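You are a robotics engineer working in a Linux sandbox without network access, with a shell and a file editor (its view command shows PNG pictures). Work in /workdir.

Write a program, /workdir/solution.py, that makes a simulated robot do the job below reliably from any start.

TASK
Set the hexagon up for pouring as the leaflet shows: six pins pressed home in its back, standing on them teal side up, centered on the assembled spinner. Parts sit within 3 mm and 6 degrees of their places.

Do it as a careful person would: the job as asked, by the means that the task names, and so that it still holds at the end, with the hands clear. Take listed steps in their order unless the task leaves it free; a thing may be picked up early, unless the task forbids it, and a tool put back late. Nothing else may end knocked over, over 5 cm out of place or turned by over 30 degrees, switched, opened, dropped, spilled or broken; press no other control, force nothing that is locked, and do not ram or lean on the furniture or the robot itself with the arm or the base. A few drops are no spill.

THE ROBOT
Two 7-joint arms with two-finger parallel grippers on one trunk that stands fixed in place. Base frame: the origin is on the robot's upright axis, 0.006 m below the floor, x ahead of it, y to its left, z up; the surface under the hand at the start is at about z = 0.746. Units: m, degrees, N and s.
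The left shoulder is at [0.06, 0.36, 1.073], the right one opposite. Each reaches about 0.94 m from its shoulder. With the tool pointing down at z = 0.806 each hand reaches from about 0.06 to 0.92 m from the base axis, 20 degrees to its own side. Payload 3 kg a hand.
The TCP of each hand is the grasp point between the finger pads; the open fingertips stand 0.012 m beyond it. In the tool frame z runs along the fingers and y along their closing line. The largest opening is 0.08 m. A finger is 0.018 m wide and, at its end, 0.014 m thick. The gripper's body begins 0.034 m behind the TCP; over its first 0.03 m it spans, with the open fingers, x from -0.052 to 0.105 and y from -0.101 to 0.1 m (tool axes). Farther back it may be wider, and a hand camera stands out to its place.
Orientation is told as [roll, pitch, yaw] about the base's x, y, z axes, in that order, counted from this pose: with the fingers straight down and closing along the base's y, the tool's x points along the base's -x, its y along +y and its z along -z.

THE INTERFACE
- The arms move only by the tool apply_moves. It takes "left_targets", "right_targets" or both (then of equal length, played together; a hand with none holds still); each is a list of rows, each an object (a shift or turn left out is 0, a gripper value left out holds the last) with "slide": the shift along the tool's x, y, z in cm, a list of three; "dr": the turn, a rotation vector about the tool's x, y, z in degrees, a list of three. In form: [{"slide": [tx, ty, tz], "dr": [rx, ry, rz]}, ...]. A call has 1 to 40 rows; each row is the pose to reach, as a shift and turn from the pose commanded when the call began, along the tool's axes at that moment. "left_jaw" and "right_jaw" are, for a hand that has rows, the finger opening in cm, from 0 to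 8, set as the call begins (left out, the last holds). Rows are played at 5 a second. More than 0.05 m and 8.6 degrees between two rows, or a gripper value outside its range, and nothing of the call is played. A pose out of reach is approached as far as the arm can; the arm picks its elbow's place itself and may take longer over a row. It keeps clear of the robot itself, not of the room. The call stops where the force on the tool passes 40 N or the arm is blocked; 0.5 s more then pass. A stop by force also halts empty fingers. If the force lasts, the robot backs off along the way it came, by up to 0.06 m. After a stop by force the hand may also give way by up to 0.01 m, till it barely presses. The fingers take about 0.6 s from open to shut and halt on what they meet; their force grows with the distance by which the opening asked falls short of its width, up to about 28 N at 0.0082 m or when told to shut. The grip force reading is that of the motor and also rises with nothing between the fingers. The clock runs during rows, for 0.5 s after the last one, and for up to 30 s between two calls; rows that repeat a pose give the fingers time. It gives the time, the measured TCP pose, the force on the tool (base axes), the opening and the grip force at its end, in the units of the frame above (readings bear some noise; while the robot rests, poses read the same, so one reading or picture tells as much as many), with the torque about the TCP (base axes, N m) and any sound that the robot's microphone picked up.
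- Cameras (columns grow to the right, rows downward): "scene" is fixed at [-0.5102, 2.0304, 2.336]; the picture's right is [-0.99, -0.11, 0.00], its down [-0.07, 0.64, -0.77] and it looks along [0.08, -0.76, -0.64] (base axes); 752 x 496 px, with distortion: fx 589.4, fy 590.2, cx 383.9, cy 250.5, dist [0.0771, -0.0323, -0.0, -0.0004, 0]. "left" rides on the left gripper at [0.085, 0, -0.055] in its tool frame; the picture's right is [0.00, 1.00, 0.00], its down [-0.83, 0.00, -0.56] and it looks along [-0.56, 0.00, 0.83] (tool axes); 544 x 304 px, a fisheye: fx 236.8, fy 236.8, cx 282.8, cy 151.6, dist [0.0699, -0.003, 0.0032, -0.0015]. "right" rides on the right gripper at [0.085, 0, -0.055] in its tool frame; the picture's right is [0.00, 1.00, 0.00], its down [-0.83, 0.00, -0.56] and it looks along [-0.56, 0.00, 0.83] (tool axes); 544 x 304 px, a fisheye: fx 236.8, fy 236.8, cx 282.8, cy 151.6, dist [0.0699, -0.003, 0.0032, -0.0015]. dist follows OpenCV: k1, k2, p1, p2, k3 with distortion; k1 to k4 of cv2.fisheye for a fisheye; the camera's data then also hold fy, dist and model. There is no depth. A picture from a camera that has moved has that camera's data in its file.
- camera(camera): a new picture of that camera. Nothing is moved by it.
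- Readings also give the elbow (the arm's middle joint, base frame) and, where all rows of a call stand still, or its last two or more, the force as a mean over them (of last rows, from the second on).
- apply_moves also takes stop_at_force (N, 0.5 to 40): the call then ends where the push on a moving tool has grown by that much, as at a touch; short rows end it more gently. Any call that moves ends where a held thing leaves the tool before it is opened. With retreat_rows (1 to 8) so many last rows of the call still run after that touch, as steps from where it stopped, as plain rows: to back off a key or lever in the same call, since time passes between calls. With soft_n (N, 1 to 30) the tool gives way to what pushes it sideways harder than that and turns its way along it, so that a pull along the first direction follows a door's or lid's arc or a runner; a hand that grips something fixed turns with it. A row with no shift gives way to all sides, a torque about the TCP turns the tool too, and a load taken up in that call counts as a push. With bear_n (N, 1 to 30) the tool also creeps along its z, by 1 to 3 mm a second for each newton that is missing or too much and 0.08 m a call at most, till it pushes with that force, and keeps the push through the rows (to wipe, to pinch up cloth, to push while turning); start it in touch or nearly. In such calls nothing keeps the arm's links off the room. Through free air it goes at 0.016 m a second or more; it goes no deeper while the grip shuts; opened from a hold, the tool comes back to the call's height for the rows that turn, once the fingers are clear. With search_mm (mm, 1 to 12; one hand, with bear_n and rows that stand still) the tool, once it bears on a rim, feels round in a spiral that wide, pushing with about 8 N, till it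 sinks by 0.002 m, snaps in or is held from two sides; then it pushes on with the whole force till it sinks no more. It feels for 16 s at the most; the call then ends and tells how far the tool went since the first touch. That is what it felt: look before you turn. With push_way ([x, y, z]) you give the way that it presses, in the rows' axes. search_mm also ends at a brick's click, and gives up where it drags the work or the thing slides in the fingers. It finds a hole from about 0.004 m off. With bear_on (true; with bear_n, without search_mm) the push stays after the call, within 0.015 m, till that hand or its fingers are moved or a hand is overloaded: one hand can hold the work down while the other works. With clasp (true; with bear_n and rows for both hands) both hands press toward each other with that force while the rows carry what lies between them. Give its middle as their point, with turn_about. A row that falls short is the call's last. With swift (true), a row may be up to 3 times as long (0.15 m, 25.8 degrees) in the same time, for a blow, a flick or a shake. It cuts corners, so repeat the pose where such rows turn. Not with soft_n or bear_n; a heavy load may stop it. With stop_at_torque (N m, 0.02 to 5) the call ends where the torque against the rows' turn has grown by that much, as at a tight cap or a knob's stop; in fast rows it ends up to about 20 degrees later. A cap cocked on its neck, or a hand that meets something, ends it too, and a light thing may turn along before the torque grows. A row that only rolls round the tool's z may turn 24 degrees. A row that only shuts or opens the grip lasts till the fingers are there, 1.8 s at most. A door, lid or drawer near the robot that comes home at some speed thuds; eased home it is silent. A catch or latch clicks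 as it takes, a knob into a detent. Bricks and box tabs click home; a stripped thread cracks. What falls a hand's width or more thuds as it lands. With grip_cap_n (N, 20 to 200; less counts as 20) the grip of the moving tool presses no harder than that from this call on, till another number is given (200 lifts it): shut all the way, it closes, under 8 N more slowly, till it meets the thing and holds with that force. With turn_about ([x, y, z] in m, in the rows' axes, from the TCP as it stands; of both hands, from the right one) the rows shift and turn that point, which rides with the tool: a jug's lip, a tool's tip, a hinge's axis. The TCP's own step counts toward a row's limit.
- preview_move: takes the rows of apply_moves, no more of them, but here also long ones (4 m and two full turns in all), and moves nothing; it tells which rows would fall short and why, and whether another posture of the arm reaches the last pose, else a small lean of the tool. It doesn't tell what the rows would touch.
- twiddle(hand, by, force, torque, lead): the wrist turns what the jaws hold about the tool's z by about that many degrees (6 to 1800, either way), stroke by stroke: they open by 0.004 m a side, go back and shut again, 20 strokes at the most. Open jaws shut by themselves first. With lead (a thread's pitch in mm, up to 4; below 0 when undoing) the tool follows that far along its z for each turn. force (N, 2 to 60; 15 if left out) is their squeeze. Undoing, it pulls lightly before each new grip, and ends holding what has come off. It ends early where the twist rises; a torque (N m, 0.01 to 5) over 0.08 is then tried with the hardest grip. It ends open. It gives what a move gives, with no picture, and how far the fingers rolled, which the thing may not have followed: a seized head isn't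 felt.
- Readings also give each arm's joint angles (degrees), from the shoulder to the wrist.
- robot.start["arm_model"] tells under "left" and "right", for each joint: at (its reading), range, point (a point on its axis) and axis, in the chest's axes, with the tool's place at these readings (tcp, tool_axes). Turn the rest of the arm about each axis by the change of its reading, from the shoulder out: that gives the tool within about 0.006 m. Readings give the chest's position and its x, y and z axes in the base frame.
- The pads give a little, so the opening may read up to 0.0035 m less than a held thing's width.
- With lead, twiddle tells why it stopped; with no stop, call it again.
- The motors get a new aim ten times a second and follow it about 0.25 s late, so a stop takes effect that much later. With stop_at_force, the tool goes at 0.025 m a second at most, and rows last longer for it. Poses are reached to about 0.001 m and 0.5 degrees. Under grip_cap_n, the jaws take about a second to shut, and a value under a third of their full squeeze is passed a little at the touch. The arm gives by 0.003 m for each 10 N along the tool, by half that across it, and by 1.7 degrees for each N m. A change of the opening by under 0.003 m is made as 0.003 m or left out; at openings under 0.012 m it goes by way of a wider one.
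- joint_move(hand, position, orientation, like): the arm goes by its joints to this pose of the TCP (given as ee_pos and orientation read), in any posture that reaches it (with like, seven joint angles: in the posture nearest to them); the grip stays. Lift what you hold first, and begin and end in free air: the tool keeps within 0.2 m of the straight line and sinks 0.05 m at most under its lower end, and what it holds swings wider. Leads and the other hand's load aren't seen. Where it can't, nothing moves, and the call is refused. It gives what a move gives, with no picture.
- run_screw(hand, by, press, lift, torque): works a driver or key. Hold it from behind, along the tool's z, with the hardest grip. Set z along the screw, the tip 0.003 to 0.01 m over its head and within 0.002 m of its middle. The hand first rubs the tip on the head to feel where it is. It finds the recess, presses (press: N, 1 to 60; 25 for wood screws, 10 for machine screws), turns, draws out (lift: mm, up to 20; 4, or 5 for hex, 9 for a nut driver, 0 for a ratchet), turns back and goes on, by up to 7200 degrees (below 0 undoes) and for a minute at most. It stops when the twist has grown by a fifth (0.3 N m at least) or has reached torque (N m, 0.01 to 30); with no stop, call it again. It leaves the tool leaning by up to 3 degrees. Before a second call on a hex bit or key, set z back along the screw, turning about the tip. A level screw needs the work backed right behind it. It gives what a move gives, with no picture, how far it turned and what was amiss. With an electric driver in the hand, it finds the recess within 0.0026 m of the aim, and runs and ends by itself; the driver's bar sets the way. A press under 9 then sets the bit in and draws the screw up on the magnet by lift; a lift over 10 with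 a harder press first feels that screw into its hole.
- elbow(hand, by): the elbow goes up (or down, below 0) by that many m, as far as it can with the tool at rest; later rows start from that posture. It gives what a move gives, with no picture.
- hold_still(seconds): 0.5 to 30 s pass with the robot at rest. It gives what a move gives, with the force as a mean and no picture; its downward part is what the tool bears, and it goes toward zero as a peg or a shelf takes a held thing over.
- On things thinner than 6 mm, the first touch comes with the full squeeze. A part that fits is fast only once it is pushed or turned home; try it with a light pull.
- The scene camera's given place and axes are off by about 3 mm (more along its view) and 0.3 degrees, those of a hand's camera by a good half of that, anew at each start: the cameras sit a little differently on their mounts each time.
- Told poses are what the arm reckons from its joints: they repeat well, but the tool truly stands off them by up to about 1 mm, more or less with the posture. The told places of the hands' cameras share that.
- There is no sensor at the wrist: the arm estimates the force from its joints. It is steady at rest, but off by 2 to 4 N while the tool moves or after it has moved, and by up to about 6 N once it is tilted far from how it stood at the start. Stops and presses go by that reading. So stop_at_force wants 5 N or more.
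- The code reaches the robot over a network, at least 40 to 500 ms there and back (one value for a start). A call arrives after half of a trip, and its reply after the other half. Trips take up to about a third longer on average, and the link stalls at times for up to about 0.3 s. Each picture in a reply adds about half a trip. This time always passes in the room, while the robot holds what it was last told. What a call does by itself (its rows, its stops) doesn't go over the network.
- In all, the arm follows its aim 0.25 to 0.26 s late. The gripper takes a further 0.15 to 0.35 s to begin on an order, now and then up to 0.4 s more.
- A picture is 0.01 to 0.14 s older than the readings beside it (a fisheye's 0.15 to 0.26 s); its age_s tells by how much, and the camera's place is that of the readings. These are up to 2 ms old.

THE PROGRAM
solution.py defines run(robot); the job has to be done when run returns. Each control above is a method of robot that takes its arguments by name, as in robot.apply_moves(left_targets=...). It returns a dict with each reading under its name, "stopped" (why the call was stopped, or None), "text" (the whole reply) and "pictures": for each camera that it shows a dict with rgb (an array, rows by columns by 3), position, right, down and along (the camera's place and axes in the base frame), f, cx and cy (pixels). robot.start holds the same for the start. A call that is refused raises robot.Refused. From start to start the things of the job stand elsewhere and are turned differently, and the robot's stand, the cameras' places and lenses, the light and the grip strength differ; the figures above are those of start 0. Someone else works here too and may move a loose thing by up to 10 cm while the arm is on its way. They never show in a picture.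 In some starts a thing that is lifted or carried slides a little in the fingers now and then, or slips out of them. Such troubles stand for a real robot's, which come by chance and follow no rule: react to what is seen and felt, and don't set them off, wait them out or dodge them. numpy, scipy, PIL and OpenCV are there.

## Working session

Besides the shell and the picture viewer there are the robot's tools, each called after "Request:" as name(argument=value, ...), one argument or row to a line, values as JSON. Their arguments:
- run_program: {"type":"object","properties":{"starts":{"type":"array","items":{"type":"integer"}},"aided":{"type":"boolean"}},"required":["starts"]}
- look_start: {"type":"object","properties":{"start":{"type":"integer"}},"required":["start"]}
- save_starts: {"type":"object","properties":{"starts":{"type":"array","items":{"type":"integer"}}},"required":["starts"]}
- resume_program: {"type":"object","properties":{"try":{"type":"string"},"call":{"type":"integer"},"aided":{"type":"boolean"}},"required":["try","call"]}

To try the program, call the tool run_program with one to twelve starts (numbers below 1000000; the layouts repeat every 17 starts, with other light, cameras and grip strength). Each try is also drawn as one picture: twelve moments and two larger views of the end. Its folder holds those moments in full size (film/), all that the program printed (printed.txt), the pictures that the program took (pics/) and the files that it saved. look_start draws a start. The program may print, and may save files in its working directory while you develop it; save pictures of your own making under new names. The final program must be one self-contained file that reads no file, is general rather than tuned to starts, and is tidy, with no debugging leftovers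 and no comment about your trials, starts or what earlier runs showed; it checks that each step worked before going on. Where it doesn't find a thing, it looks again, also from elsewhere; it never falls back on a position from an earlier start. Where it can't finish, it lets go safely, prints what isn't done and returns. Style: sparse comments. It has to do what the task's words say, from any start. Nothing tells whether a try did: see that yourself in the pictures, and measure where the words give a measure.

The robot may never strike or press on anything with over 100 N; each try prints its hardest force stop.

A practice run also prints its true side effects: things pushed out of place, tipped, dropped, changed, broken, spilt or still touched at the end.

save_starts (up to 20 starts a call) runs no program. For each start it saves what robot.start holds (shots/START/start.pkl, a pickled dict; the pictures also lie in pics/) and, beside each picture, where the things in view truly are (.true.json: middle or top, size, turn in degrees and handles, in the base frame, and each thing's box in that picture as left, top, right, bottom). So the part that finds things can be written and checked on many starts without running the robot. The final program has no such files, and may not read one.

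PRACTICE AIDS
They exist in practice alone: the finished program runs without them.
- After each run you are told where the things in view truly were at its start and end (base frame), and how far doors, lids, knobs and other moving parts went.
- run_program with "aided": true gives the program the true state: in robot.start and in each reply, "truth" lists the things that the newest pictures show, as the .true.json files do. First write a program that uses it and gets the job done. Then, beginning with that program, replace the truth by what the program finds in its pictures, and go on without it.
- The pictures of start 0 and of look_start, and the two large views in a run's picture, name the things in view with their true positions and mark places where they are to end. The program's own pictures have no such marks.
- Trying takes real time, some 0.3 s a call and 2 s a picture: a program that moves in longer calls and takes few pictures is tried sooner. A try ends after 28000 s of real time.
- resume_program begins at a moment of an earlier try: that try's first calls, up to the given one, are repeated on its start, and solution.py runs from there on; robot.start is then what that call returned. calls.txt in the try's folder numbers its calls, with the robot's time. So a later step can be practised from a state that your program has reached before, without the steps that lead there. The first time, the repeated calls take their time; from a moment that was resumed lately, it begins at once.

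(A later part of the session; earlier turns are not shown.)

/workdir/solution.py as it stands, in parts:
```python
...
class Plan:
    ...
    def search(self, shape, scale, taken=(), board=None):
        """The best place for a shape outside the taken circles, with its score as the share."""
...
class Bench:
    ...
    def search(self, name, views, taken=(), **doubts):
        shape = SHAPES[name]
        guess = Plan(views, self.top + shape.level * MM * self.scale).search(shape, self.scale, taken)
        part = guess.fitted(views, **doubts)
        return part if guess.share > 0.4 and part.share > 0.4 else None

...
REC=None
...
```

```bash
cd /workdir && sed -n 261,500p src/f_pins.py
```

```text
        raise Trouble("a pin can't be found")
    board, shift = bench.parts["board"], 35.0 * (0, 1, -1)[bench.searches % 3]
    for u, v in ((360, -130), (360, 80), (130, 80), (130, -130), (-100, -130), (-100, 80), (-330, -40)):
        c = board.at([u + shift, v, 0])
        bench.note_spots(bench.look_at(nearer_hand(c), c, 0.26, (shift,), 8))


# ---------------------------------------------------------------- setting the pins

def pressing_pose(bench, hole):
    yaws, costs = yaws_of("right", hole)
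    poses = [(hole + UP * (TIPS + 2 * MM), down(yaw)) for yaw in yaws]
    return bench.best_pose("right", poses, 0.022, ["hexagon", "pins"], 0.02 * costs, enough=15)[0]


def usable_holes(bench, panel):
    """The holes that have the board under them and that the right hand gets at."""
    holes = panel.at(HOLE_PLACES)
    inside = inside_board(bench.parts["board"], holes)
    return [i for i in range(6) if inside[i] > 5 and pressing_pose(bench, holes[i]) is not None]


def bar_grips(panel):
    """Poses that pinch one of the frame's bars from above."""
    return [(panel.at(way * (APOTHEM + RECESS) / 2 - 8.5 * UP) + TIPS * panel.R[:, 2],
             axes(-panel.R[:, 2], panel.R @ np.cross(way, side * UP))) for way in BAR_WAYS for side in (1, -1)]


def pin_grips(panel):
    """Poses that take the hexagon by a seated pin. A pinch on its soft frame would squeeze the pins out."""
    return [(panel.at(hole + (HEAD - GRIP_DEPTH) * UP) + TIPS * panel.R[:, 2], panel.R @ axes(-UP, np.cross(hole, side * UP)))
            for hole in HOLE_PLACES for side in (1, -1)]


BY_BAR = dict(opening=0.038, widths=(0.01, 0.029), squeeze=0.011)
BY_PIN = dict(opening=0.024, widths=(0.008, 0.016), depth=0.02)


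def hexagon_places(bench, wanted, least):
    """Free places for the hexagon, those first where most of the wanted holes are usable."""
    panel, board, foot = (bench.parts[name] for name in ("hexagon", "board", "foot"))
    outline = np.vstack([polygon(hexagon(a), 6, 0)[0] for a in (APOTHEM, 60, 35, 12)]) - (THICK - 3) * UP
    places = board.at(np.mgrid[-370:371:10, -110:111:10, THICK:THICK + 1].reshape(3, -1).T)
    crowding = (0.225 - np.linalg.norm((places - foot.p)[:, :2], axis=1)).clip(0)
    options = []
    for spin in range(-180, 180, 15):
        R = turn(UP, bearing(panel.R[:, 0]) + spin)
        holes, body = (places[:, None] + points @ R.T * MM * bench.scale for points in (HOLE_PLACES, outline))
        backed = inside_board(board, holes) > 10
        near = np.linalg.norm((holes - SHOULDER["right"])[..., :2], axis=2) < 0.76
        count = (backed & near)[:, wanted].sum(1)
        costs = np.linalg.norm(places - panel.p, axis=1) + 3 * crowding + 3e-4 * abs(spin) - 0.03 * backed.sum(1) - count
        good = np.flatnonzero(count >= least)
        good = good[bench.clearance(body[good], 0, ["hexagon"]) > 6]
        options += [(costs[i], Part(panel.shape, places[i], R, bench.scale)) for i in good]
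    return [goal for _, goal in sorted(options, key=lambda option: option[0])]


def shift_hexagon(bench, wanted):
    """Moves the hexagon if that makes all wanted holes usable, or if none is; tells whether it did."""
    def usable(place):
        return len(set(wanted) & set(usable_holes(bench, place)))

    panel = bench.parts["hexagon"]
    if usable(panel) == len(wanted):
        return False
    least = len(wanted) if usable(panel) else 1
    grips_of, hold = (pin_grips, BY_PIN) if any(bench.filled) else (bar_grips, BY_BAR)
    offered = np.repeat(bench.filled, 2) | (hold is BY_BAR)
    for goal in hexagon_places(bench, wanted, least)[:300]:
        grips = [(start, end) for start, end, there in zip(grips_of(panel), grips_of(goal), offered) if there]
        scores = [min(bench.best_pose("right", [pose], hold["opening"], ["hexagon"], enough=10)[1] for pose in pair)
                  - 0.005 * wrist_turns("right", pair).max() for pair in grips]
        if max(scores) > -np.inf and usable(goal) >= least:
            start, end = grips[int(np.argmax(scores))]
            log("shift", panel.p, goal.p, round(angle_between(panel.R, goal.R)), usable(panel), usable(goal), wanted)
            bench.pick("right", start, name="hexagon", **hold)
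            way = [(p + height * UP, R) for (p, R), height in ((start, 0.05), (end, 0.05), (end, 0.012))]
            bench.go("right", way, step=0.015, about=panel.in_tool(start).p)
            bench.parts["hexagon"] = goal
            bench.put_down("right", end)
            return True
    return False


def standing_pins(views, panel):
    """For each hole, the pin that the pictures show in it, or None."""
    pins = []
    for hole in HOLE_PLACES:
        pin = Pin(panel.at(hole + UP * HEAD / 2), -panel.R[:, 2], panel.scale)
        patches = [patch for patch in (Patch(view, pin.c) for view in views) if patch.shows_pin]
        pin = refine_pin(patches, pin, [1.5 * MM] * 3 + [0.1] * 2) if len(patches) > 1 else None
        free = pin and pin.miss > 0.05 and find_pin(views, pin.c, pin.scale)
        pin = free if free and free.miss < 0.5 * pin.miss else pin
        if pin: log("  hole", np.round(panel.local(pin.c) - hole, 1), round(tilt_of(pin.n), 1), round(pin.miss, 2))
        upright = pin and pin.miss < 0.5 and tilt_of(pin.n) < 25 and apart(panel.local(pin.c), hole) < 5
        pins.append(pin if upright else None)
    return pins


def check_hexagon(bench):
    panel, views = bench.refind("hexagon", "right")
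    pins = standing_pins(views, panel)
    if any(was and not pin for was, pin in zip(bench.filled, pins)):
        again = standing_pins(bench.look_at("right", panel.p, 0.2, (75, 0, -75), 22), panel)
        pins = [first or second for first, second in zip(pins, again)]
    for hole, was, pin in zip(HOLE_PLACES, bench.filled, pins):
        if was and not pin:
            bench.expect_pin(panel.at(hole))
    bench.filled = [pin is not None for pin in pins]
    return pins


def push(bench, p):
    """Presses the right hand down toward p, harder step by step, until a pin snaps in or the push is firm."""
    rig = bench.rig
    for depth in np.arange(0, 14, 1.5) * MM:
        stopped = rig.move("right", p - depth * UP, step=0.002)
        proud = rig.pose("right")[0][2] - p[2]
        if stopped or rig.heard("snap") or rig.force("right")[2] > 29 or proud + depth > 12.5 * MM:
            break
    log("   push", round(depth / MM, 1), round(proud / MM, 1), rig.force("right"), rig.heard("snap"))
    return proud


def press_pin(bench, i):
    """Presses on a pin's head with shut fingertips."""
    head = bench.parts["hexagon"].at(HOLE_PLACES[i] + HEAD * UP)
    pose = pressing_pose(bench, head - HEAD * MM * UP)
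    if pose is None:
        raise Trouble("a pin can't be got at to press it")
    bench.fly("right", head + (TIPS + 0.02) * UP, pose[1], jaw=0, under=0, rest=0)
    bench.go_exactly("right", head + (TIPS + 0.009) * UP, pose[1], step=0.01)
    bench.lower("right", head + (TIPS - 0.004) * UP)
    log("touch", i, round((bench.rig.pose("right")[0][2] - TIPS - head[2]) / MM, 1), bench.rig.force("right"))
    push(bench, head + (TIPS - 0.004) * UP)
    log("pressed", i, bench.rig.force("right"), "snap" in bench.rig.reply["text"])
    bench.go("right", [(head + (TIPS + 0.02) * UP, pose[1])], step=0.012, rest=0)


def settle_pin(bench, i):
    """Presses again on a pin that did not snap in; if it still doesn't, takes it out to start afresh."""
    snaps = bench.rig.snaps
    for attempt in range(3):
        before = bench.parts["hexagon"]
        if bench.rig.snaps > snaps or not check_hexagon(bench)[i] or apart(bench.parts["hexagon"].p, before.p) > 0.01:
            return
        if attempt < 2:
            press_pin(bench, i)
    panel = bench.parts["hexagon"]
    pose = pressing_pose(bench, panel.at(HOLE_PLACES[i]))
    if pose:
        bench.pick("right", pose, **BY_PIN)
        bench.step_by("right", 0.02 * UP, step=0.005, rest=2)
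        still = panel.fitted([bench.rig.look("right")], (4, 3, 2, 2))
        log("pulled", i, round(still.share, 2), np.round((still.p - panel.p) / MM, 1))
        if still.share < 0.55 or apart(still.p, panel.p) > 0.004:
            bench.rig.snaps += 1
            return bench.put_down("right", pose)
        bench.filled[i] = False
        lay_aside(bench)
        bench.expect_pin(bench.rig.aim["right"][0])


def insert(bench, gripped):
    rig, held = bench.rig, gripped
    for _ in range(5):
        panel = bench.parts["hexagon"]
        empty = [i for i in usable_holes(bench, panel) if not bench.filled[i]]
        if not empty:
            raise Trouble("no empty hole can be got at")
        i = min(empty, key=lambda i: any(apart(pin.c, panel.at(HOLE_PLACES[i])) < 0.02 for pin in bench.pins))
        hole = panel.at(HOLE_PLACES[i])
        R = pressing_pose(bench, hole)[1] @ axes(held.n, vec(1, 0, 0)).T
        bench.fly("right", hole - R @ held.at(HEAD + NEEDLE) + 0.02 * UP, R, under=0.015, rest=2)
        view = rig.look("right")
        expected = in_room(held, view.tool)
        patch = Patch(view, expected.c, 20 * MM)
        if not patch.shows_pin or rig.opening("right") < 0.007:
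            raise Trouble("the pin is not in the right hand")
        pin, seen = refine_pin([patch], expected, [MM, MM, 3 * MM, 0.2, 0.2]), panel.fitted([view], (4, 3, 2, 2))
        log("hover", np.round((pin.c - expected.c) @ R / MM, 1), np.round(pin.n @ R, 2), round(pin.miss, 2), "hex", np.round((seen.at(HOLE_PLACES[i]) - hole) / MM, 1), round(seen.share, 2))
        if seen.share < 0.55 or apart(seen.p, panel.p) > 0.008:
            check_hexagon(bench)
            continue
        if norm(pin.c - expected.c) > 2.5 * MM or pin.n @ expected.n < np.cos(np.radians(10)):
            held = in_tool(pin, view.tool, squared=False)
            if (held.c - gripped.c)[2] > 4.5 * MM or held.n @ gripped.n < np.cos(np.radians(15)):
                raise Trouble("the pin has slid in the fingers")
            continue
        bench.parts["hexagon"], hole, snaps = seen, seen.at(HOLE_PLACES[i]), rig.snaps
        hover = hole - R @ held.at(HEAD + NEEDLE) + 0.003 * UP
        home = hover - (3 + NEEDLE * bench.scale) * MM * UP
        bench.go_exactly("right", hover, R, step=0.008)
        short = bench.lower("right", home + 3 * MM * UP)
        log("short", round(short / MM, 1), rig.force("right"))
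        if short < 5.7 * MM and (push(bench, home) < 5 * MM or rig.snaps > snaps):
            bench.filled[i], bench.held["right"] = True, lambda: bench.release("right", 0.024)
            rig.move("right", at_height(rig.pose("right")[0], max(rig.pose("right")[0][2], home[2])), step=0.005)
            bench.release("right", 0.024)
            bench.step_by("right", 0.03 * UP, step=0.015, rest=0)
            return settle_pin(bench, i) if rig.snaps == snaps else None
        bench.go("right", [(hover + 0.017 * UP, R)], step=0.008)
        check_hexagon(bench)
    raise Trouble("the pin did not go into its hole")


def press_home(bench):
    """Presses on the pins, the proudest first, until all six have snapped in."""
    pins = check_hexagon(bench)
    for i in sorted((i for i in usable_holes(bench, bench.parts["hexagon"]) if pins[i]), key=lambda i: -pins[i].c[2]):
        if bench.rig.snaps < sum(bench.filled):
            press_pin(bench, i)


def set_pins(bench):
    if not any(bench.filled):
        secure_pins(bench)
    check_hexagon(bench)
    for _ in range(30):
        unsure = list(range(6)) * (bench.rig.snaps < 6)
        if shift_hexagon(bench, [i for i in range(6) if not bench.filled[i]] or unsure):
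            check_hexagon(bench)
        elif all(bench.filled):
            bench.pins = []
            if unsure:
                press_home(bench)
            if all(check_hexagon(bench)):
                bench.rig.snaps = 6
                return
        elif not bench.pins:
            look_for_pins(bench)
        else:
            held = fetch_pin(bench)
            if held:
                insert(bench, held)
    raise Trouble("not all six pins are home")
```

```bash
cd /workdir && cat src/g_spinner.py src/i_run.py dev/rec.py dev/full.py
```

```text
# ---------------------------------------------------------------- the spinner

SEAT = {"disc": 47.2, "platter": 52.0}
LOOSELY = dict(rise=4, tilt=4)


def above_seat(bench, name, part):
    return (part.p[2] - bench.top) / MM - SEAT[name] * bench.scale


def knob_grips(disc):
    return [(disc.at((KNOB - 1.5) * UP), disc.R @ rpy(0, pitch, yaw), 0.1 * abs(pitch))
            for pitch in (0, -20, 20) for yaw in range(0, 360, 20)]


def rim_grips(platter):
    """Pinches across the rim, leaning by about as much as the platter sags in them."""
    grips = []
    for lean, bite, cost in ((9, 8.0, 0), (0, 6.5, 6)):
        for out in heading(np.arange(0, 360, 15)):
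            along = turn(np.cross(UP, out), lean) @ -UP
            c = platter.at(out * (PLATTER_R - PLATTER_WALL / 2 - 0.5) + UP * PLATTER_RIM + along * bite)
            for side in (1, -1):
                R = platter.R @ axes(along, side * np.cross(UP, out))
                grips.append((c - TIPS * R[:, 2], R, cost))
    return grips


def placing(held, R, c):
    """The pose, turned like R, in which a held part lies level with its middle at c."""
    R = levelling(R @ held.R[:, 2]) @ R
    return c - R @ held.p, R


def plan_transfer(bench, name, hands, grips, opening, target):
    """The hand, its grip and its turn at the target that have the most room, with little turning in between."""
    part, best = bench.parts[name], (-np.inf, None)
    spins = vec(0, 30, -30, 60, -60, 90, -90)
    for hand in hands:
        for p, R, cost in grips:
            first = bench.best_pose(hand, [(p, R)], opening, [name], enough=15)[1]
            first -= cost + 0.02 * abs(wrist_turn(hand, p, R)) + 10 * apart(p, SHOULDER[hand])
            if first + 15 > best[0]:
                poses = [placing(part.in_tool((p, R)), turn(UP, a) @ R, target) for a in spins]
                costs = [0.03 * abs(a) + 0.02 * abs(wrist_turn(hand, *pose)) + 10 * apart(pose[0], SHOULDER[hand])
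                         for a, pose in zip(spins, poses)]
                end, second = bench.best_pose(hand, poses, opening, [name, "foot", "disc"], np.array(costs), enough=15)
                if first + second > best[0]:
                    best = first + second, (hand, (p, R), end[1])
    if best[1] is None:
        raise Trouble(f"the {name} can't be got at")
    return best[1]


def look_at_held(bench, hand, held):
    """Measures how a part sits in the hand, where it may have sagged or slid; returns it in the room as well."""
    view = bench.rig.look(hand)
    expected, (p, R) = held.in_room(view.tool), view.tool
    best = expected.fitted([view], (8, 6, 4, 3, 2), **LOOSELY)
    for S in [turn(axis, sign * a) for a in (2.5, 6, 10, 15) for axis in R.T for sign in (1, -1)]:
        if best.share > 0.75:
            break
        best = max(best, expected.turned(S, p).fitted([view], (8, 6, 4, 3, 2), **LOOSELY), key=lambda part: part.share)
    log("in hand", np.round((best.p - expected.p) / MM, 1), round(tilt_of(best.R[:, 2]), 1), round(best.share, 2), bench.rig.opening(hand))
    if best.share < 0.5 or not bench.holds(hand):
        raise Trouble("the part is no longer held properly")
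    return best.in_tool(view.tool), best


def seat(bench, name, hand, held, R, target):
    """Lines a held part up over its post and lowers it, a little to one side or another if it does not go on."""
    over = target + 0.023 * UP
    for offset in [ORIGIN, *heading(vec(0, 180, 60, 240, 120, 300)) * 1.2 * MM, ORIGIN]:
        for _ in range(4):
            bench.go_exactly(hand, *placing(held, R, over + offset), step=0.01, about=held.p, rest=2)
            held, part = look_at_held(bench, hand, held)
            if norm(part.p - over - offset) < 1.5 * MM and tilt_of(part.R[:, 2]) < 1.2:
                break
        p, R = placing(held, R, target + offset)
        bench.go_exactly(hand, p + 0.021 * UP, R, step=0.005)
        bench.lower(hand, p + 0.009 * UP, force=6)
        held, part = look_at_held(bench, hand, held)
        log("entered?", offset / MM, np.round((part.p - target) / MM, 1), round(tilt_of(part.R[:, 2]), 1))
        if above_seat(bench, name, part) < 14:
            bench.lower(hand, p, force=6)
            return held
    raise Trouble(f"the {name} does not go on")


def press_hub(bench, name, hand):
    """Presses a part that sticks on its post down, with a fingertip on either side of the knob."""
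    part = bench.parts[name]
    yaws, costs = yaws_of(hand, part.p)
    poses = [(part.p + TIPS * UP, down(yaw)) for yaw in yaws]
    pose = bench.best_pose(hand, poses, 0.04, [name, "disc", "foot"], 0.02 * costs, enough=15)[0]
    if pose is None:
        raise Trouble(f"the {name} can't be pressed down")
    bench.fly(hand, pose[0] + 0.025 * UP, pose[1], 0.04, under=0)
    bench.lower(hand, pose[0] - (above_seat(bench, name, part) + 2) * MM * UP, force=10)
    bench.step_by(hand, 0.05 * UP, step=0.015, rest=0)
    bench.parts[name] = part.turned(levelling(part.R[:, 2]), part.p)
    bench.parts[name].p[2] = bench.top + SEAT[name] * MM * bench.scale


def mount(bench, name, base, grips_of, opening, widths):
    """Sets the disc on the foot's spindle, or the platter on the disc's knob."""
    def plan(hands):
        target = at_height(bench.parts[base].p, bench.top + SEAT[name] * MM * bench.scale)
        return target, *plan_transfer(bench, name, hands, grips_of(bench.parts[name]), opening, target)

    pressed = False
    for _ in range(6):
        part = bench.parts[name]
        on_post = apart(part.p, bench.parts[base].p) < 0.02
        hand = nearer_hand(part.p) if on_post else plan(HANDS)[1]
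        part = bench.refind(name, hand, slant=14 * on_post, **LOOSELY if on_post or name == "platter" else {})[0]
        high, tilt = above_seat(bench, name, part), tilt_of(part.R[:, 2])
        log("seated?", name, round(high, 1), round(tilt, 1), np.round((part.p - bench.parts[base].p) / MM, 1))
        if abs(high) < 2 and tilt < 2.5:
            for under in (bench.parts[base], bench.parts["foot"]):
                under.p = at_height(part.p, under.p[2])
            return
        if apart(part.p, bench.parts[base].p) < 0.02 and 0 < high < 14 and tilt < 8 and not pressed:
            press_hub(bench, name, hand)
            pressed = True
            continue
        if apart(part.p, bench.parts[base].p) > (TIERS[name][0][0] + 30) * MM:
            bench.refind(base, hand, slant=0)
        target, hand, grip, R = plan([hand])
        bench.pick(hand, grip, opening, widths, name=name)
        held = part.in_tool(bench.rig.pose(hand))
        height = target[2] + 0.03
        bench.step_by(hand, UP * max(height - part.p[2], 0.02), step=0.008, rest=2)
        held, part = look_at_held(bench, hand, held)
        stops = [(bench.rig.aim[hand][1], part.p), (R, target)]
        bench.go(hand, [placing(held, Q, at_height(c, height)) for Q, c in stops], step=0.015, about=held.p, rest=0)
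        held = seat(bench, name, hand, held, R, target)
        bench.parts[name] = held.in_room(bench.rig.pose(hand))
        bench.release(hand, opening)
        bench.step_by(hand, -0.03 * bench.rig.aim[hand][1][:, 2], step=0.015, rest=0)
    raise Trouble(f"the {name} is not seated")


def mount_disc(bench):
    mount(bench, "disc", "foot", knob_grips, 0.046, (0.02, 0.03))


def mount_platter(bench):
    mount(bench, "platter", "disc", rim_grips, 0.014, (0.0015, 0.009))


# ---------------------------------------------------------------- the job

STEPS = {Bench.survey: "finding the parts", set_pins: "pressing the six pins home",
         mount_disc: "setting the disc on the foot", mount_platter: "setting the platter on the disc",
         stand_hexagon: "standing the hexagon on the platter's middle"}


def work(bench, todo):
    while todo and bench.setbacks < 14:
        try:
            todo[0](bench)
            bench.setbacks = 0
            checkpoint(bench, todo[0].__name__)
            todo.pop(0)
        except (Trouble, bench.rig.robot.Refused) as trouble:
            print(f"While {STEPS[todo[0]]}: {trouble}")
            log("TROUBLE", trouble)
            bench.setbacks += 1
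            bench.clear_hands()
            checkpoint(bench, f"trouble{REC.n}")


def run(robot):
    bench, todo = Bench(robot), list(STEPS)
    work(bench, todo)
    bench.clear_hands()
    if todo:
        print("Not done: " + "; ".join(STEPS[step] for step in todo))


import pickle as _pickle, traceback as _tb, builtins as _b
class Recorder:
    def __init__(s, robot):
        s._r=robot; s.start=robot.start; s.Refused=robot.Refused; s.n=0; s.t=0; s.truth=robot.start.get('truth',[]); s.f=open('rec.pkl','wb'); s._dump('start',{},robot.start)
    def _dump(s,name,kw,r):
        if isinstance(r,dict):
            r=dict(r)
            if r.get('pictures'): r['pictures']={c:{**p,'rgb':cv2.imencode('.png',p['rgb'])[1]} for c,p in r['pictures'].items()} if name in('camera','start') else None
        _pickle.dump((name,kw,r),s.f); s.f.flush()
    def __getattr__(s,name):
        def call(**kw):
            s.n+=1
            if s.n>LIMIT: raise RuntimeError('call limit')
            try: r=s._slip(kw) if name=='apply_moves' else getattr(s._r,name)(**kw)
            except s.Refused as e:
                s._dump(name,kw,'REFUSED '+str(e)); log('REFUSED',name,e); raise
            s._dump(name,kw,r); s.t=r.get('time',s.t)
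            if name=='camera': s.truth=r.get('truth',[])
            if r.get('stopped'): log('   stopped:',r['stopped'][:150])
            for l in r['text'].split('\n'):
                if name!='camera' and ('heard' in l or 'out of reach' in l) and l.strip()!='heard: snap': log('   text:',l[:200])
            return r
        return call
    def _slip(s,kw):
        for h in list(DUE):
            T=kw.get(h+'_targets')
            if kw.get(h+'_jaw',0)>1.15: del DUE[h]
            elif T and len(T)>2 and 'stop_at_force' not in kw and max(norm(T[-1]['slide']),norm(T[-1]['dr']))>1:
                if DUE[h]<=len(T):
                    k=max(1,DUE.pop(h)); r=s._r.apply_moves(**{h+'_targets':T[:k]}); log('INJECTED SLIP',h,r[h+'_ee_pos'],r[h+'_orientation'])
                    s._r.apply_moves(**{h+'_targets':[{}]*4,h+'_jaw':100*r[h+'_opening']+(4 if abs(rpy(*r[h+'_orientation'])[2,2])<0.4 else 1.4)})
                    if abs(rpy(*r[h+'_orientation'])[2,2])<0.4: s._r.apply_moves(**{h+'_targets':[{'slide':[0,0,-2]}]*2})
                    r=s._r.apply_moves(**{h+'_targets':[{}]*4,h+'_jaw':0}); r['stopped']='the held thing left the tool'; return r
                DUE[h]-=len(T)
        return s._r.apply_moves(**kw)
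    def tr(s,name,near=None,say=True):
        L=[t for t in s.truth if t['name'].endswith(name) and 'centre' in t]
        if near is not None: L.sort(key=lambda t:np.linalg.norm(np.array(t['centre'])-near))
        if L:
            if say: log('   TRUTH',name,L[0]['centre'],L[0].get('yaw'),L[0].get('tilt'),L[0].get('foot_top_z'))
            return L[0]
_logf=open('log.txt','w') if __name__!='__offline__' else None
REC=None
LIMIT=800
np.set_printoptions(suppress=True,linewidth=200,precision=4)
DUE={}
def SLIP(hand): return None
def log(*a):
    if a and isinstance(a[0],str) and a[0]=='gripped':
        n=SLIP(a[1])
        if n: DUE[a[1]]=n
    _b.print('[%d %.0fs]'%(REC.n,REC.t) if REC else '',*a,file=_logf,flush=True)
def checkpoint(bench,tag):
    d={k:v for k,v in bench.__dict__.items() if k not in('rig','parts','pins','held')}; d['snaps']=bench.rig.snaps
    d['parts']={n:([k for k,s in SHAPES.items() if s is p.shape][0],p.p,p.R,p.scale) for n,p in bench.parts.items()}
    d['pins']=[(p.c,p.n,p.scale,p.miss) for p in bench.pins]; d['mount']=bench.rig.mount; d['call']=REC.n
    d['at']=np.r_[bench.rig.pose('left')[0],bench.rig.pose('right')[0],REC.t]
    _pickle.dump(d,open('state_%s.pkl'%tag,'wb')); log('CHECKPOINT',tag)
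def restore(bench,blob):
    import base64; d=_pickle.loads(base64.b64decode(blob))
    bench.rig.mount=d.pop('mount'); bench.rig.snaps=d.pop('snaps',6); bench.parts={n:Part(SHAPES[v[0]],*v[1:]) for n,v in d.pop('parts').items()}; bench.pins=[Pin(*p) for p in d.pop('pins')]
    bench.__dict__.update(d)
SNAP=False
def snap(tag):
    if not SNAP: return
    REC.camera(camera='left'); T=list(REC.truth); REC.camera(camera='scene'); T=max(T,REC.truth,key=lambda T:sum(t['name'].endswith(('pin','panel')) for t in T))
    P=[t for t in T if t['name'].endswith('panel')]; Q=[t for t in T if t['name'].endswith('platter')]
    log('SNAP',tag,[(t['centre'],t['yaw'],t['tilt']) for t in P+Q],
        ' '.join('%.0f/%s'%(1000*norm(np.array(t['centre'])-P[0]['centre']),t['tilt']) for t in T if t['name'].endswith('pin')) if P else '')

_run=run
def run(robot):
    global REC
    REC=Recorder(robot)
    try: _run(REC)
    except Exception: log(_tb.format_exc())
    log('END')
```

```bash
cd /workdir && cat src/h_stand.py
```

```text
# ---------------------------------------------------------------- standing the hexagon up

ACROSS, AHEAD = vec(0, -1, 0), vec(1, 0, 0)
HANDOVER_LEAN = 55
BITE, FINGER = 0.014, 0.014


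def roll(bench, hand, x):
    """Rolls a hand that lies level until its x points that way, with the camera passing over the top."""
    p, R = bench.rig.aim[hand]
    side = np.cross(R[:, 2], UP)
    by = np.degrees(np.arctan2(x @ side, x[2]) - np.arctan2(R[:, 0] @ side, R[2, 0]))
    bench.follow(hand, [(p, turn(R[:, 2], a) @ R) for a in np.linspace(0, by, int(abs(by) / 6) + 2)[1:]])


def face_eyes(hand, c):
    p, R = eye(c, 0.21, 55 * SIDE[hand], 0)
    return [(p + d * R[:, 1], R) for d in (-0.03, 0.03)]


def midair(bench, hand):
    """Where a hand can hold the hexagon out to the other one, with open table under it."""
    def worth(c):
        helping = face_eyes(other(hand), c) + [(c + 0.083 * way, DOWNWARD)]
        stretch = max(span(hand, c - 0.083 * way, axes(way, UP)), *(span(other(hand), *pose) for pose in helping))
        return min(apart(c, platter.p), 0.26) + MM * board.local(c)[1] - 10 * max(stretch, 0.66) + 10 * min(c @ way, 0)

    board, platter, way = bench.parts["board"], bench.parts["platter"], SIDE[hand] * ACROSS
    places = board.at(np.mgrid[-300:361:15, -60:61:15, 0:1].reshape(3, -1).T) + 0.19 * UP
    return max(places, key=worth)


def out_from_under(bench, panel):
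    """How far the hexagon has to go sideways before it can rise past the platter."""
    platter = bench.parts["platter"]
    corners = panel.at(hexagon(APOTHEM))
    under = min(corners, key=lambda corner: apart(corner, platter.p))[2] < platter.p[2] - 0.005
    return under * unit(at_height(panel.p - platter.p, 0)) * max(0.0, 0.216 * bench.scale - apart(panel.p, platter.p))


def lift_hexagon(bench):
    """The right hand lifts the hexagon; returns it in the tool's frame."""
    panel = bench.refind("hexagon", "right", **LOOSELY if bench.setbacks else {})[0]
    grips = pin_grips(panel)[::2]
    costs = 0.02 * wrist_turns("right", grips) + [10 * apart(p, SHOULDER["right"]) - 100 * p[2] for p, _ in grips]
    grip = bench.best_pose("right", grips, BY_PIN["opening"], ["hexagon"], costs, enough=8)[0]
    if grip is None:
        raise Trouble("the hexagon can't be got at")
    bench.pick("right", grip, name="hexagon", **BY_PIN)
    held, out = panel.in_tool(bench.rig.pose("right")), out_from_under(bench, panel)
    bench.go("right", [(grip[0] + d, grip[1]) for d in (0.006 * UP, 0.006 * UP + out, 0.09 * UP + out)], step=0.012, rest=0)
    return held


def turn_over(bench, held):
    """The left hand takes the edge of the hexagon, which hangs from the right one; returns its face in that hand."""
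    rig, mm = bench.rig, MM * bench.scale
    middle, lean = midair(bench, "left"), turn(ACROSS, HANDOVER_LEAN)
    inside, level = held.at(-THICK / 2 * UP), axes(-UP, ACROSS)
    bench.go("right", [(middle - R @ inside, R) for R in (level, lean @ level)], step=0.02, about=inside, rest=2)
    bench.fly("left", middle - 0.16 * ACROSS, axes(ACROSS, UP), 0.05, rest=0)
    roll(bench, "left", lean @ AHEAD)
    back = look_at_held(bench, "right", held)[1]
    way = max(BAR_WAYS @ back.R.T, key=lambda side: side @ ACROSS)
    log("hanging", np.round((back.at(-THICK / 2 * UP) - middle) / MM, 1), np.round(way @ lean, 3), np.round(back.R[:, 2] @ lean, 3))
    REC.tr("panel"), log(back.at(-THICK / 2 * UP))
    p, R = back.at(-THICK / 2 * UP) - way * (APOTHEM * mm - BITE + TIPS), axes(way, np.cross(back.R[:, 2], way))
    if norm(back.p - middle) > 0.035 or R[:, 0] @ lean @ AHEAD < 0.94:
        raise Trouble("the hexagon hangs askew")
    bench.go_exactly("left", p - 0.025 * way, R, step=0.02)
    if not bench.holds("right") or bench.lower("left", p) > 3 * MM:
        raise Trouble("the left hand can't get at the hexagon's edge")
    face = Part(SHAPES["face"], back.at(-THICK * UP), back.R @ np.diag([1, -1, -1]), bench.scale).in_tool(rig.pose("left"))
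    if not 0.007 < bench.shut("left", lambda: set_down(bench, "left", face), squeeze=0.004) < 0.02 or rig.snaps < 6:
        bench.release("left", 0.05)
        raise Trouble("the left hand did not get the hexagon's edge")
    snap("both")
    bench.release("right", BY_PIN["opening"])
    del bench.parts["hexagon"]
    p, R = rig.aim["right"]
    bench.step_by("right", -0.03 * R[:, 2], step=0.01, rest=0)
    bench.go("right", [(p + 0.12 * ACROSS - 0.08 * R[:, 2], R), (middle + 0.22 * ACROSS + 0.14 * UP, down(0))], rest=0)
    bench.park("right")
    roll(bench, "left", -AHEAD)
    snap("rolled")
    return face


def measure_face(bench, hand, face):
    """Looks with the other hand at how the hexagon sits in this one."""
    expected, views = face.in_room(bench.rig.pose(hand)), []
    for pose in face_eyes(other(hand), expected.p):
        bench.go(other(hand), [(eased(other(hand), *pose), pose[1])], jaw=0.08, rest=2)
        views.append(bench.rig.look(other(hand)))
    bench.work_with(hand)
    guesses = [expected, Plan(views, expected.p[2]).search(expected.shape, bench.scale)]
    seen = max((guess.fitted(views, (10, 7, 5, 3, 2), rise=5, tilt=5) for guess in guesses), key=lambda part: part.share)
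    log("face in hand", np.round((seen.p - expected.p) / MM, 1), np.round(seen.R[:, 2], 3), round(wrap(bearing(seen.R[:, 0]), 60), 1), round(seen.share, 2))
    REC.tr("panel"), log(seen.at(-THICK / 2 * UP))
    if seen.share < 0.55 or not bench.holds(hand):
        raise Trouble("the hexagon is not in the hand")
    return seen.in_tool(bench.rig.pose(hand))


def setting_down(bench, face, way):
    """The hand's poses: with the far pins on the platter, with the near edge on its lower finger, and clear."""
    platter, mm = bench.parts["platter"], MM * bench.scale
    axis = np.cross(UP, way)
    p, R = placing(face, axes(way, axis * face.R[1, 2]), platter.p + (THICK + STILT) * mm * UP)
    stood = face.in_room((p, R))
    pivot = platter.p + way * (((stood.at(HOLE_PLACES) - platter.p) @ way).max() + 5.8 * mm)
    near = face.R @ BAR_WAYS[(BAR_WAYS @ face.R[2]).argmin()]
    edge = (APOTHEM * mm + near @ face.p) / near[2]
    contact = vec(0, -0.025 * np.sign(R[2, 1]), edge)
    S, steep = turn(axis, 15), turn(axis, 45) @ R
    drop = (TIPS - edge + FINGER) * np.sqrt(0.5) + 1.5 * MM - STILT * mm
    q = at_height(p + edge * R[:, 2] - 5 * MM * way, platter.p[2] + STILT * mm + max(drop, 0)) - steep @ contact
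    return [(pivot + S @ (p - pivot), S @ R), (q, steep), (q - (max(drop, 0) + 1.5 * MM) * way, steep)], contact


def set_down(bench, hand, face):
    """The gripper is too wide to lay the hexagon level: it tips it on to its far pins, then lets it slide off a finger."""
    rig, platter = bench.rig, bench.parts["platter"]

    def room(plan):
        gap = bench.hand_clearance(plan[0], 0.05, ["platter", "disc", "foot", "face"]).min()
        return min(gap, 10) + 100 * all(in_reach(hand, *pose) for pose in plan[0])

    ways = heading(bearing(platter.p - SHOULDER[hand]) - SIDE[hand] * vec(50, 35, 65, 20, 80))
    ((p, R), tipped, clear), contact = max((setting_down(bench, face, way) for way in ways), key=room)
    bench.work_with(hand)
    if face.in_room(rig.aim[hand]).R[2, 2] < 0.9 and abs(rig.aim[hand][1][2, 2]) < 0.3:
        roll(bench, hand, -AHEAD)
    bench.go(hand, [(p + 0.06 * UP, R)], step=0.02, rest=0)
    bench.go_exactly(hand, p + 0.012 * UP, R, step=0.01)
    bench.lower(hand, p - 2 * MM * UP)
    bench.parts["face"] = Part(face.shape, platter.p + (THICK + STILT) * MM * bench.scale * UP,
                               face.in_room(placing(face, R, ORIGIN)).R, bench.scale)
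    snap("tilted")
    bench.release(hand, 0.028)
    rig.grip(hand, 0.05)
    snap("50")
    bench.go(hand, [tipped], step=0.005, about=contact)
    snap("tipped")
    bench.go(hand, [clear], step=0.003)
    bench.step_by(hand, -0.04 * clear[1][:, 2], step=0.006, rest=0)
    bench.step_by(hand, 0.06 * UP, rest=0)
    snap("away")


def nudge(bench, face, off, extra):
    """Pushes on one of the hexagon's sides with shut fingertips, to take out most of the offset; returns that side."""
    sides = sorted(BAR_WAYS @ face.R.T, key=lambda side: -side @ off)
    for side in unit(np.array(sides[:2]) * vec(1, 1, 0)):
        p = face.p + side * (APOTHEM * MM * bench.scale + 8.7 * MM)
        poses = [(p, axes(-UP, sign * side)) for sign in (-1, 1)]
        for hand in (nearer_hand(p), other(nearer_hand(p))):
            costs = np.array([0.01 * abs(wrist_turn(hand, *pose)) for pose in poses])
            pose = bench.best_pose(hand, [(q + 0.0055 * side, R) for q, R in poses], 0, ["face"], costs, enough=10)[0]
            if pose:
                bench.work_with(hand)
                bench.fly(hand, pose[0] + 0.025 * UP, pose[1], jaw=0, under=0)
                bench.go_exactly(hand, *pose, step=0.008)
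                bench.lower(hand, p - side * (side @ off + extra))
                bench.step_by(hand, 0.006 * side, step=0.004, rest=0)
                bench.step_by(hand, 0.04 * UP, step=0.02, rest=0)
                face.p = face.p - side * (side @ off)
                return side
    raise Trouble("the hexagon's side can't be got at")


def scooping(face, way, side, pitch, bite):
    """Poses that get the lower of the open fingers under one side and raise it, till the jaws can shut on it."""
    feet = face.at(HOLE_PLACES[HOLE_PLACES @ way < -1] - 5.8 * way - (THICK + STILT) * UP)
    pivot, edge = feet[feet[:, 2].argmin()], face.at(APOTHEM * way - THICK * UP)
    level, inward, along = levelling(face.R[:, 2]), -face.R @ way, face.R @ np.cross(way, UP)
    R = axes(inward, side * along)
    first, last = turn(along, pitch + np.degrees(np.arcsin(inward[2]))) @ R, level @ turn(along, pitch) @ R
    rise, twist = (Rotation.from_matrix(S).as_rotvec() for S in (level @ turn(along, pitch - 11), last @ first.T))
    poses = []
    for t in np.linspace(0, 1, 18) ** 1.5:
        S, Q = Rotation.from_rotvec(t * rise).as_matrix(), Rotation.from_rotvec(t * twist).as_matrix() @ first
        contact = vec(0, -0.04 * side, TIPS - bite - t * (BITE + 3 * MM - bite))
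        poses.append((pivot + S @ (edge + MM * inward - pivot) - Q @ contact, Q))
    return [(poses[0][0] - (bite + 6 * MM) * inward, first)] + poses


def scoop(bench, face):
    """Picks up a hexagon that has fallen teal side up; returns the hand and the face in it."""
    options = []
    for hand, way, side, pitch, bite in product(HANDS, BAR_WAYS, (1, -1), (52, 60), (7 * MM, 12 * MM)):
        poses = scooping(face, way, side, pitch, bite)
        p, R = poses[1]
        beyond = bench.parts["board"].local(face.at(-140 * way))
        if (face.R @ way)[2] > -0.1 and beyond[1] > -BOARD_HALF[1] and in_reach(hand, p, R):
            room = min(bench.best_pose(hand, [pose], 0.08, ["face"])[1] for pose in poses[:2] + poses[6::6])
            ease = 3 * R[:, 2] @ unit(at_height(p - SHOULDER[hand], 0)) - 0.01 * abs(wrist_turn(hand, p, R))
            options.append((room + ease + 0.4 * bite / MM - 0.1 * pitch - 10 * abs(R[2, 0]), hand, way, side, poses))
    score, hand, way, side, poses = max(options, key=lambda option: option[0], default=[-np.inf] * 5)
    if score == -np.inf:
        raise Trouble("the fallen hexagon can't be got at")
    (p, R), (q, Q) = poses[0], poses[-1]
    log("scoop", hand, R[:, 2], R[:, 0], round(score, 1), sum(o[0] > -np.inf for o in options))
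    bench.work_with(hand)
    bench.fly(hand, p + 0.04 * UP, R, 0.08, under=0)
    bench.go_exactly(hand, p + 0.008 * UP, R, step=0.012)
    bench.lower(hand, p)
    bench.lower(hand, poses[1][0])
    snap("under")
    bench.follow(hand, poses[2:] + poses[-1:])
    snap("raised")
    turned = axes(vec(0, side, 0), -UP) @ axes(UP, way).T
    held = Part(face.shape, vec(0, side * THICK / 2, APOTHEM) * MM * bench.scale + (TIPS - BITE) * UP, turned, bench.scale)
    bench.rig.grip(hand, 0.04)
    if not 0.007 < bench.shut(hand, lambda: set_down(bench, hand, held), squeeze=0.004) < 0.02:
        bench.release(hand, 0.08)
        raise Trouble("the fingers did not get the hexagon's edge")
    snap("shut")
    R = axes(SIDE[hand] * ACROSS, side * SIDE[hand] * AHEAD)
    middle = midair(bench, hand)
    high = at_height(q + Q @ held.p, middle[2])
    bench.go(hand, [(high - Q @ held.p, Q), (middle - R @ held.p, R)], step=0.015, about=held.p, rest=2)
    return hand, held


def centre_hexagon(bench):
    side, extra = ORIGIN, 0.0
    for attempt in range(8):
        platter = bench.parts["platter"]
        face, views = bench.refind("face", nearer_hand(bench.parts["face"].p), slant=0, **LOOSELY)
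        for view in views:
            view.blind |= cv2.dilate(view.teal.astype(np.uint8), np.ones((5, 5), np.uint8)) > 0
        rim = Part(SHAPES["rim"], platter.at(PLATTER_RIM * UP), platter.R, bench.scale).fitted(views, scale=0.004)
        if rim.share < 0.8:
            rim = Plan(views, rim.p[2]).search(rim.shape, bench.scale).fitted(views, scale=0.004)
        if rim.share > 0.7:
            platter.p = at_height(rim.p, platter.p[2])
        off = at_height(face.p - platter.p, 0)
        high = (face.p[2] - platter.p[2]) / MM - (THICK + STILT) * bench.scale
        log("centred?", np.round(off / MM, 1), round(high, 1), round(tilt_of(face.R[:, 2]), 1), round(face.share, 2), "rim", round(rim.share, 2), platter.p)
        REC.tr("panel"), REC.tr("platter")
        level = abs(high) < 3 and tilt_of(face.R[:, 2]) < 2.5
        if norm(off) < (1.2 + 0.1 * attempt) * MM:
            if not level or bench.rig.snaps < 6:
                raise Trouble("the hexagon does not stand level on six fast pins")
            return
        if norm(off) < 0.012 or (level and norm(off) < 0.018):
            extra = np.clip(extra + 0.7 * side @ off, -MM, 2.5 * MM)
            side = nudge(bench, face, off, extra)
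        else:
            hand, held = scoop(bench, face)
            set_down(bench, hand, measure_face(bench, hand, held))
    raise Trouble("the hexagon is not centred")


def find_fallen(bench):
    """Finds a hexagon that has left the hands: by its teal face, or else by the pins in its back."""
    views = bench.overview()
    name, c = "face", bench.teal_middle(views)
    if c is None:
        pins = [c for view in views for c in red_spots(view, bench.top + 0.04) if on_table(bench.parts["board"], c)]
        if not pins:
            raise Trouble("the hexagon is not to be seen")
        name, c = "hexagon", middle_of_most(np.array(pins))
    log("fallen", name, c), REC.tr("panel"), REC.tr("platter")
    bench.parts = {key: part for key, part in bench.parts.items() if key not in ("hexagon", "face")}
    bench.parts[name] = Part(SHAPES[name], c, np.eye(3), bench.scale)
    bench.refind(name, nearer_hand(c), slant=0, **LOOSELY)


def stand_hexagon(bench):
    if bench.setbacks:
        find_fallen(bench)
    if "hexagon" in bench.parts:
        if bench.rig.snaps < 6:
            set_pins(bench)
        if bench.setbacks:
            mount_platter(bench)
        face = turn_over(bench, lift_hexagon(bench))
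        set_down(bench, "left", measure_face(bench, "left", face))
    centre_hexagon(bench)
```

```bash
cd /workdir && cp -r src dev/src_bak6 && cat > dev/final.py <<'EOF'
import glob, re, ast, sys, collections
text = "".join(open(f).read() for f in sorted(glob.glob('/workdir/src/*.py')))
out = []
for line in text.split("\n"):
    s = line.strip()
    if re.match(r'(if pin: )?(log|snap|checkpoint|REC\.tr)\(', s):
        continue
    out.append(line)
text = "\n".join(out)
assert not re.search(r'\b(REC|checkpoint|snap\()|(?<![.\w])log\(', text)
open('/workdir/solution.py', 'w').write(text)
tree = ast.parse(text)
loads = collections.Counter()
for n in ast.walk(tree):
    if isinstance(n, ast.Name) and isinstance(n.ctx, ast.Load): loads[n.id] += 1
    if isinstance(n, ast.Attribute) and isinstance(n.ctx, ast.Load): loads['.' + n.attr] += 1
for n in tree.body:
    if isinstance(n, (ast.FunctionDef, ast.ClassDef)) and not loads[n.name] and n.name != 'run': print('unused', n.name)
    if isinstance(n, ast.ClassDef):
        for m in n.body:
            if isinstance(m, ast.FunctionDef) and not m.name.startswith('__') and not loads['.' + m.name]: print('unused method', m.name)
    if isinstance(n, ast.Assign):
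        for t in ast.walk(n):
            if isinstance(t, ast.Name) and isinstance(t.ctx, ast.Store) and not loads[t.id]: print('unused const', t.id)
    if isinstance(n, (ast.Import, ast.ImportFrom)):
        for a in n.names:
            if not loads[a.asname or a.name]: print('unused import', a.name)
for n in ast.walk(tree):
    if isinstance(n, ast.Attribute) and isinstance(n.ctx, ast.Store) and not loads['.' + n.attr]: print('unused attr', n.attr, n.lineno)
    if isinstance(n, ast.FunctionDef):
        L = {t.id for t in ast.walk(n) if isinstance(t, ast.Name) and isinstance(t.ctx, ast.Load)}
        for t in ast.walk(n):
            if isinstance(t, ast.Name) and isinstance(t.ctx, ast.Store) and t.id not in L and t.id != '_': print('unused local', n.name, t.id, t.lineno)
        for a in n.args.args:
            if a.arg not in L and a.arg != 'self': print('unused arg', n.name, a.arg)
print(len(out), 'lines; longest', max(map(len, out)), '; over 125:', sum(len(l) > 125 for l in out))
EOF
python3 dev/final.py; python3 -m py_compile solution.py; grep -n "#" solution.py | grep -v -- "-----"; grep -c '"""' solution.py; cat dev/y8.py; cat dev/audit.py
```

```text
416:# Sizes are in mm for a kit of scale 1.
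697:            # A shiny face is pale but rosier than wood; so are some stains.
776:    # Most pins lie or stand, so a slanting one has to fit clearly better.
814:    # -- room to move
869:    # -- moving
1003:    # -- looking
109
exec(open('/workdir/dev/lib.py').read())
def records(d):
    f=open(d+'/rec.pkl','rb'); out=[]
    while True:
        try: out.append(pickle.load(f))
        except (EOFError,pickle.UnpicklingError): return out
tot=0
for d in sorted(sum((glob.glob(g) for g in sys.argv[1:]),[])):
    last=None
    for n,(name,kw,r) in enumerate(records(d)):
        if not(isinstance(r,dict) and 'left_ee_pos' in r): continue
        if 'stop_at_force' in kw:
            tot+=1
            if r['stopped']:
                h='left' if 'left_targets' in kw else 'right'; R=rpy(*last[h+'_orientation']); m=R@vec(*kw[h+'_targets'][-1]['slide'])*10
                dp=(vec(*r[h+'_ee_pos'])-last[h+'_ee_pos'])/MM; dF=vec(*r[h+'_wrist_force'])-last[h+'_wrist_force']
                print(d[5:],n,h,kw['stop_at_force'],'asked %.1f went %.1f dF %.1f |dF| %.1f op %.1f sq %.0f'%(norm(m),dp@unit(m),-dF@unit(m),norm(dF),r[h+'_opening']/MM,r[h+'_gripper_force']),r['stopped'][10:20],r['stopped'][150:230])
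        last=r
print(tot)
import sys,glob,pickle,numpy as np
def records(d):
    f=open(d+'/rec.pkl','rb'); out=[]
    while True:
        try: out.append(pickle.load(f))
        except (EOFError,pickle.UnpicklingError): return out
for d in sorted(sum((glob.glob(g) for g in sys.argv[1:]),[])):
    R=records(d); H={}; six=None; end=None; stray=0
    for n,(name,kw,r) in enumerate(R):
        if not isinstance(r,dict): continue
        if name!='camera':
            for l in r.get('text','').splitlines():
                if l.startswith('heard'):
                    for w in l[6:].replace(',',' ').split(): H[w]=H.get(w,0)+1
        T=r.get('truth') or []
        P=[t for t in T if t['name'].endswith('panel')]; Q=[t for t in T if t['name'].endswith('platter')]
        if P and name=='camera':
            D=[np.linalg.norm(np.array(t['centre'])-P[0]['centre'])/P[0]['size'][0]*196 for t in T if t['name'].endswith(' pin') and abs(t['tilt']-P[0]['tilt'])<6]
            if sum(abs(x-84.3)<1.8 for x in D)==6: six=n
            stray=sum(t['name'].endswith(' pin') for t in T)-sum(abs(x-84.3)<1.8 for x in D)
            if Q: end=(np.round(1000*(np.array(P[0]['centre'])-Q[0]['centre'])).tolist(),P[0]['tilt'],Q[0]['tilt'])
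    print(d[5:],len(R),H,'six@',six,'stray',stray,end)Traceback (most recent call last):
  File "/workdir/dev/final.py", line 10, in <module>
    assert not re.search(r'\b(REC|checkpoint|snap\()|(?<![.\w])log\(', text)
           ^^^^^^^^^^^^^^^^^^^^^^^^^^^^^^^^^^^^^^^^^^^^^^^^^^^^^^^^^^^^^^^^^
AssertionError
```

```bash
cd /workdir && sed -i 's/(REC|checkpoint|snap/(REC\\b|checkpoint|snap/' dev/final.py && python3 dev/final.py; python3 -m py_compile solution.py; tail -30 solution.py; awk 'length>125' solution.py | wc -l
```

```text
unused import least_squares
unused attr uv 687
2081 lines; longest 128 ; over 125: 4
        face = turn_over(bench, lift_hexagon(bench))
        set_down(bench, "left", measure_face(bench, "left", face))
    centre_hexagon(bench)


# ---------------------------------------------------------------- the job

STEPS = {Bench.survey: "finding the parts", set_pins: "pressing the six pins home",
         mount_disc: "setting the disc on the foot", mount_platter: "setting the platter on the disc",
         stand_hexagon: "standing the hexagon on the platter's middle"}


def work(bench, todo):
    while todo and bench.setbacks < 14:
        try:
            todo[0](bench)
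            bench.setbacks = 0
            todo.pop(0)
        except (Trouble, bench.rig.robot.Refused) as trouble:
            print(f"While {STEPS[todo[0]]}: {trouble}")
            bench.setbacks += 1
            bench.clear_hands()


def run(robot):
    bench, todo = Bench(robot), list(STEPS)
    work(bench, todo)
    bench.clear_hands()
    if todo:
        print("Not done: " + "; ".join(STEPS[step] for step in todo))
4
```

```bash
cd /workdir && cat dev/ed.py; awk 'length>125 {print FILENAME": "FNR": "$0}' solution.py; ls runs | grep ^049; for s in 405 407 411 415; do d=$(ls -d runs/049_*$s*); echo == $d; grep -n -B3 -A3 "stopped:.*40" $d/log.txt | cut -c1-220; cat $d/printed.txt | cut -c1-250; done
```

```text
def sub(f,a,b):
    f='/workdir/src/'+f; s=open(f).read(); assert s.count(a)==1,(f,a,s.count(a)); open(f,'w').write(s.replace(a,b))
def between(f,a,b,new):
    f='/workdir/src/'+f; s=open(f).read(); i=s.index(a); j=s.index(b,i) if b else len(s); open(f,'w').write(s[:i]+new+s[j:])
solution.py: 527:             g = np.sqrt(np.abs([c * c * xx + 2 * c * s * xy + s * s * yy for c, s, _ in heading(np.arange(8) * 22.5).tolist()]))
solution.py: 779:     return min(fits, key=lambda fit: fit[0].miss + fit[1] * (0.005 + 0.6 * fit[0].miss) - 0.1 * needle_shows(views, fit[0]))[0]
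solution.py: 933:         failures = vec(*(sum(norm(p - q) < 0.004 and angle_between(R, Q) < 10 for q, Q in self.failed_grips) for p, R in poses))
solution.py: 1441:     return [(panel.at(hole + (HEAD - GRIP_DEPTH) * UP) + TIPS * panel.R[:, 2], panel.R @ axes(-UP, np.cross(hole, side * UP)))
049_start408
049_start411
049_start412
049_start413
049_start414
049_start415
049_start416
049_start417
049_start418
049_start419
049_start420
049_start421
==
==
== runs/049_start411
63-[334 712s] seated? disc -22.4 0.0 [-207.6   40.7   17.7]
64-[338 722s] refind foot [-0.1  0.4  0.5] 0.0 1.0
65-[340 725s] last look disc [-0.3 -0.2  0.3] 0.93
66:[342 729s]    stopped: stopped in row 6 (left hand): the force on the tool passed its limit at 40 N (the readings are from after the stop); the commanded pose is now the mea
67-[343 732s] gripped left 0.0263
68-[345 735s] in hand [0.  0.1 0.7] 0.5 0.89 0.0263
69-[348 741s] in hand [0.3 0.  0.4] 0.7 0.89 0.0263
== runs/049_start415
50-[312 638s] hover [-0.5  0.2 -1.1] [-0.03 -0.04  1.  ] 0.02 hex [-0.9 -0.  -0. ] 0.93
51-[315 643s] short 2.3 [2.  1.3 3.5]
52-[322 651s]    push 9.0 -2.1 [-3.5  1.9 16.7] 1
53:[323 652s]    stopped: stopped in row 2 (right hand): the force on the tool passed its limit at 40 N (the readings are from after the stop); the commanded pose is now the me
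54-[332 671s] examined left [ 0.5395 -0.1674  0.7549] (array([ 0.5441, -0.169 ,  0.7528]), array([0.964 , 0.2658, 0.    ]), np.float64(0.02))
55-[337 681s] gripped left 0.0003
56-[345 698s] handover [-0.8  0.4 -0.3] [-0. -0.  1.] 0.06ls: cannot access 'runs/049_*405*': No such file or directory
grep: /log.txt: No such file or directory
cat: /printed.txt: No such file or directory
ls: cannot access 'runs/049_*407*': No such file or directory
grep: /log.txt: No such file or directory
cat: /printed.txt: No such file or directory
```

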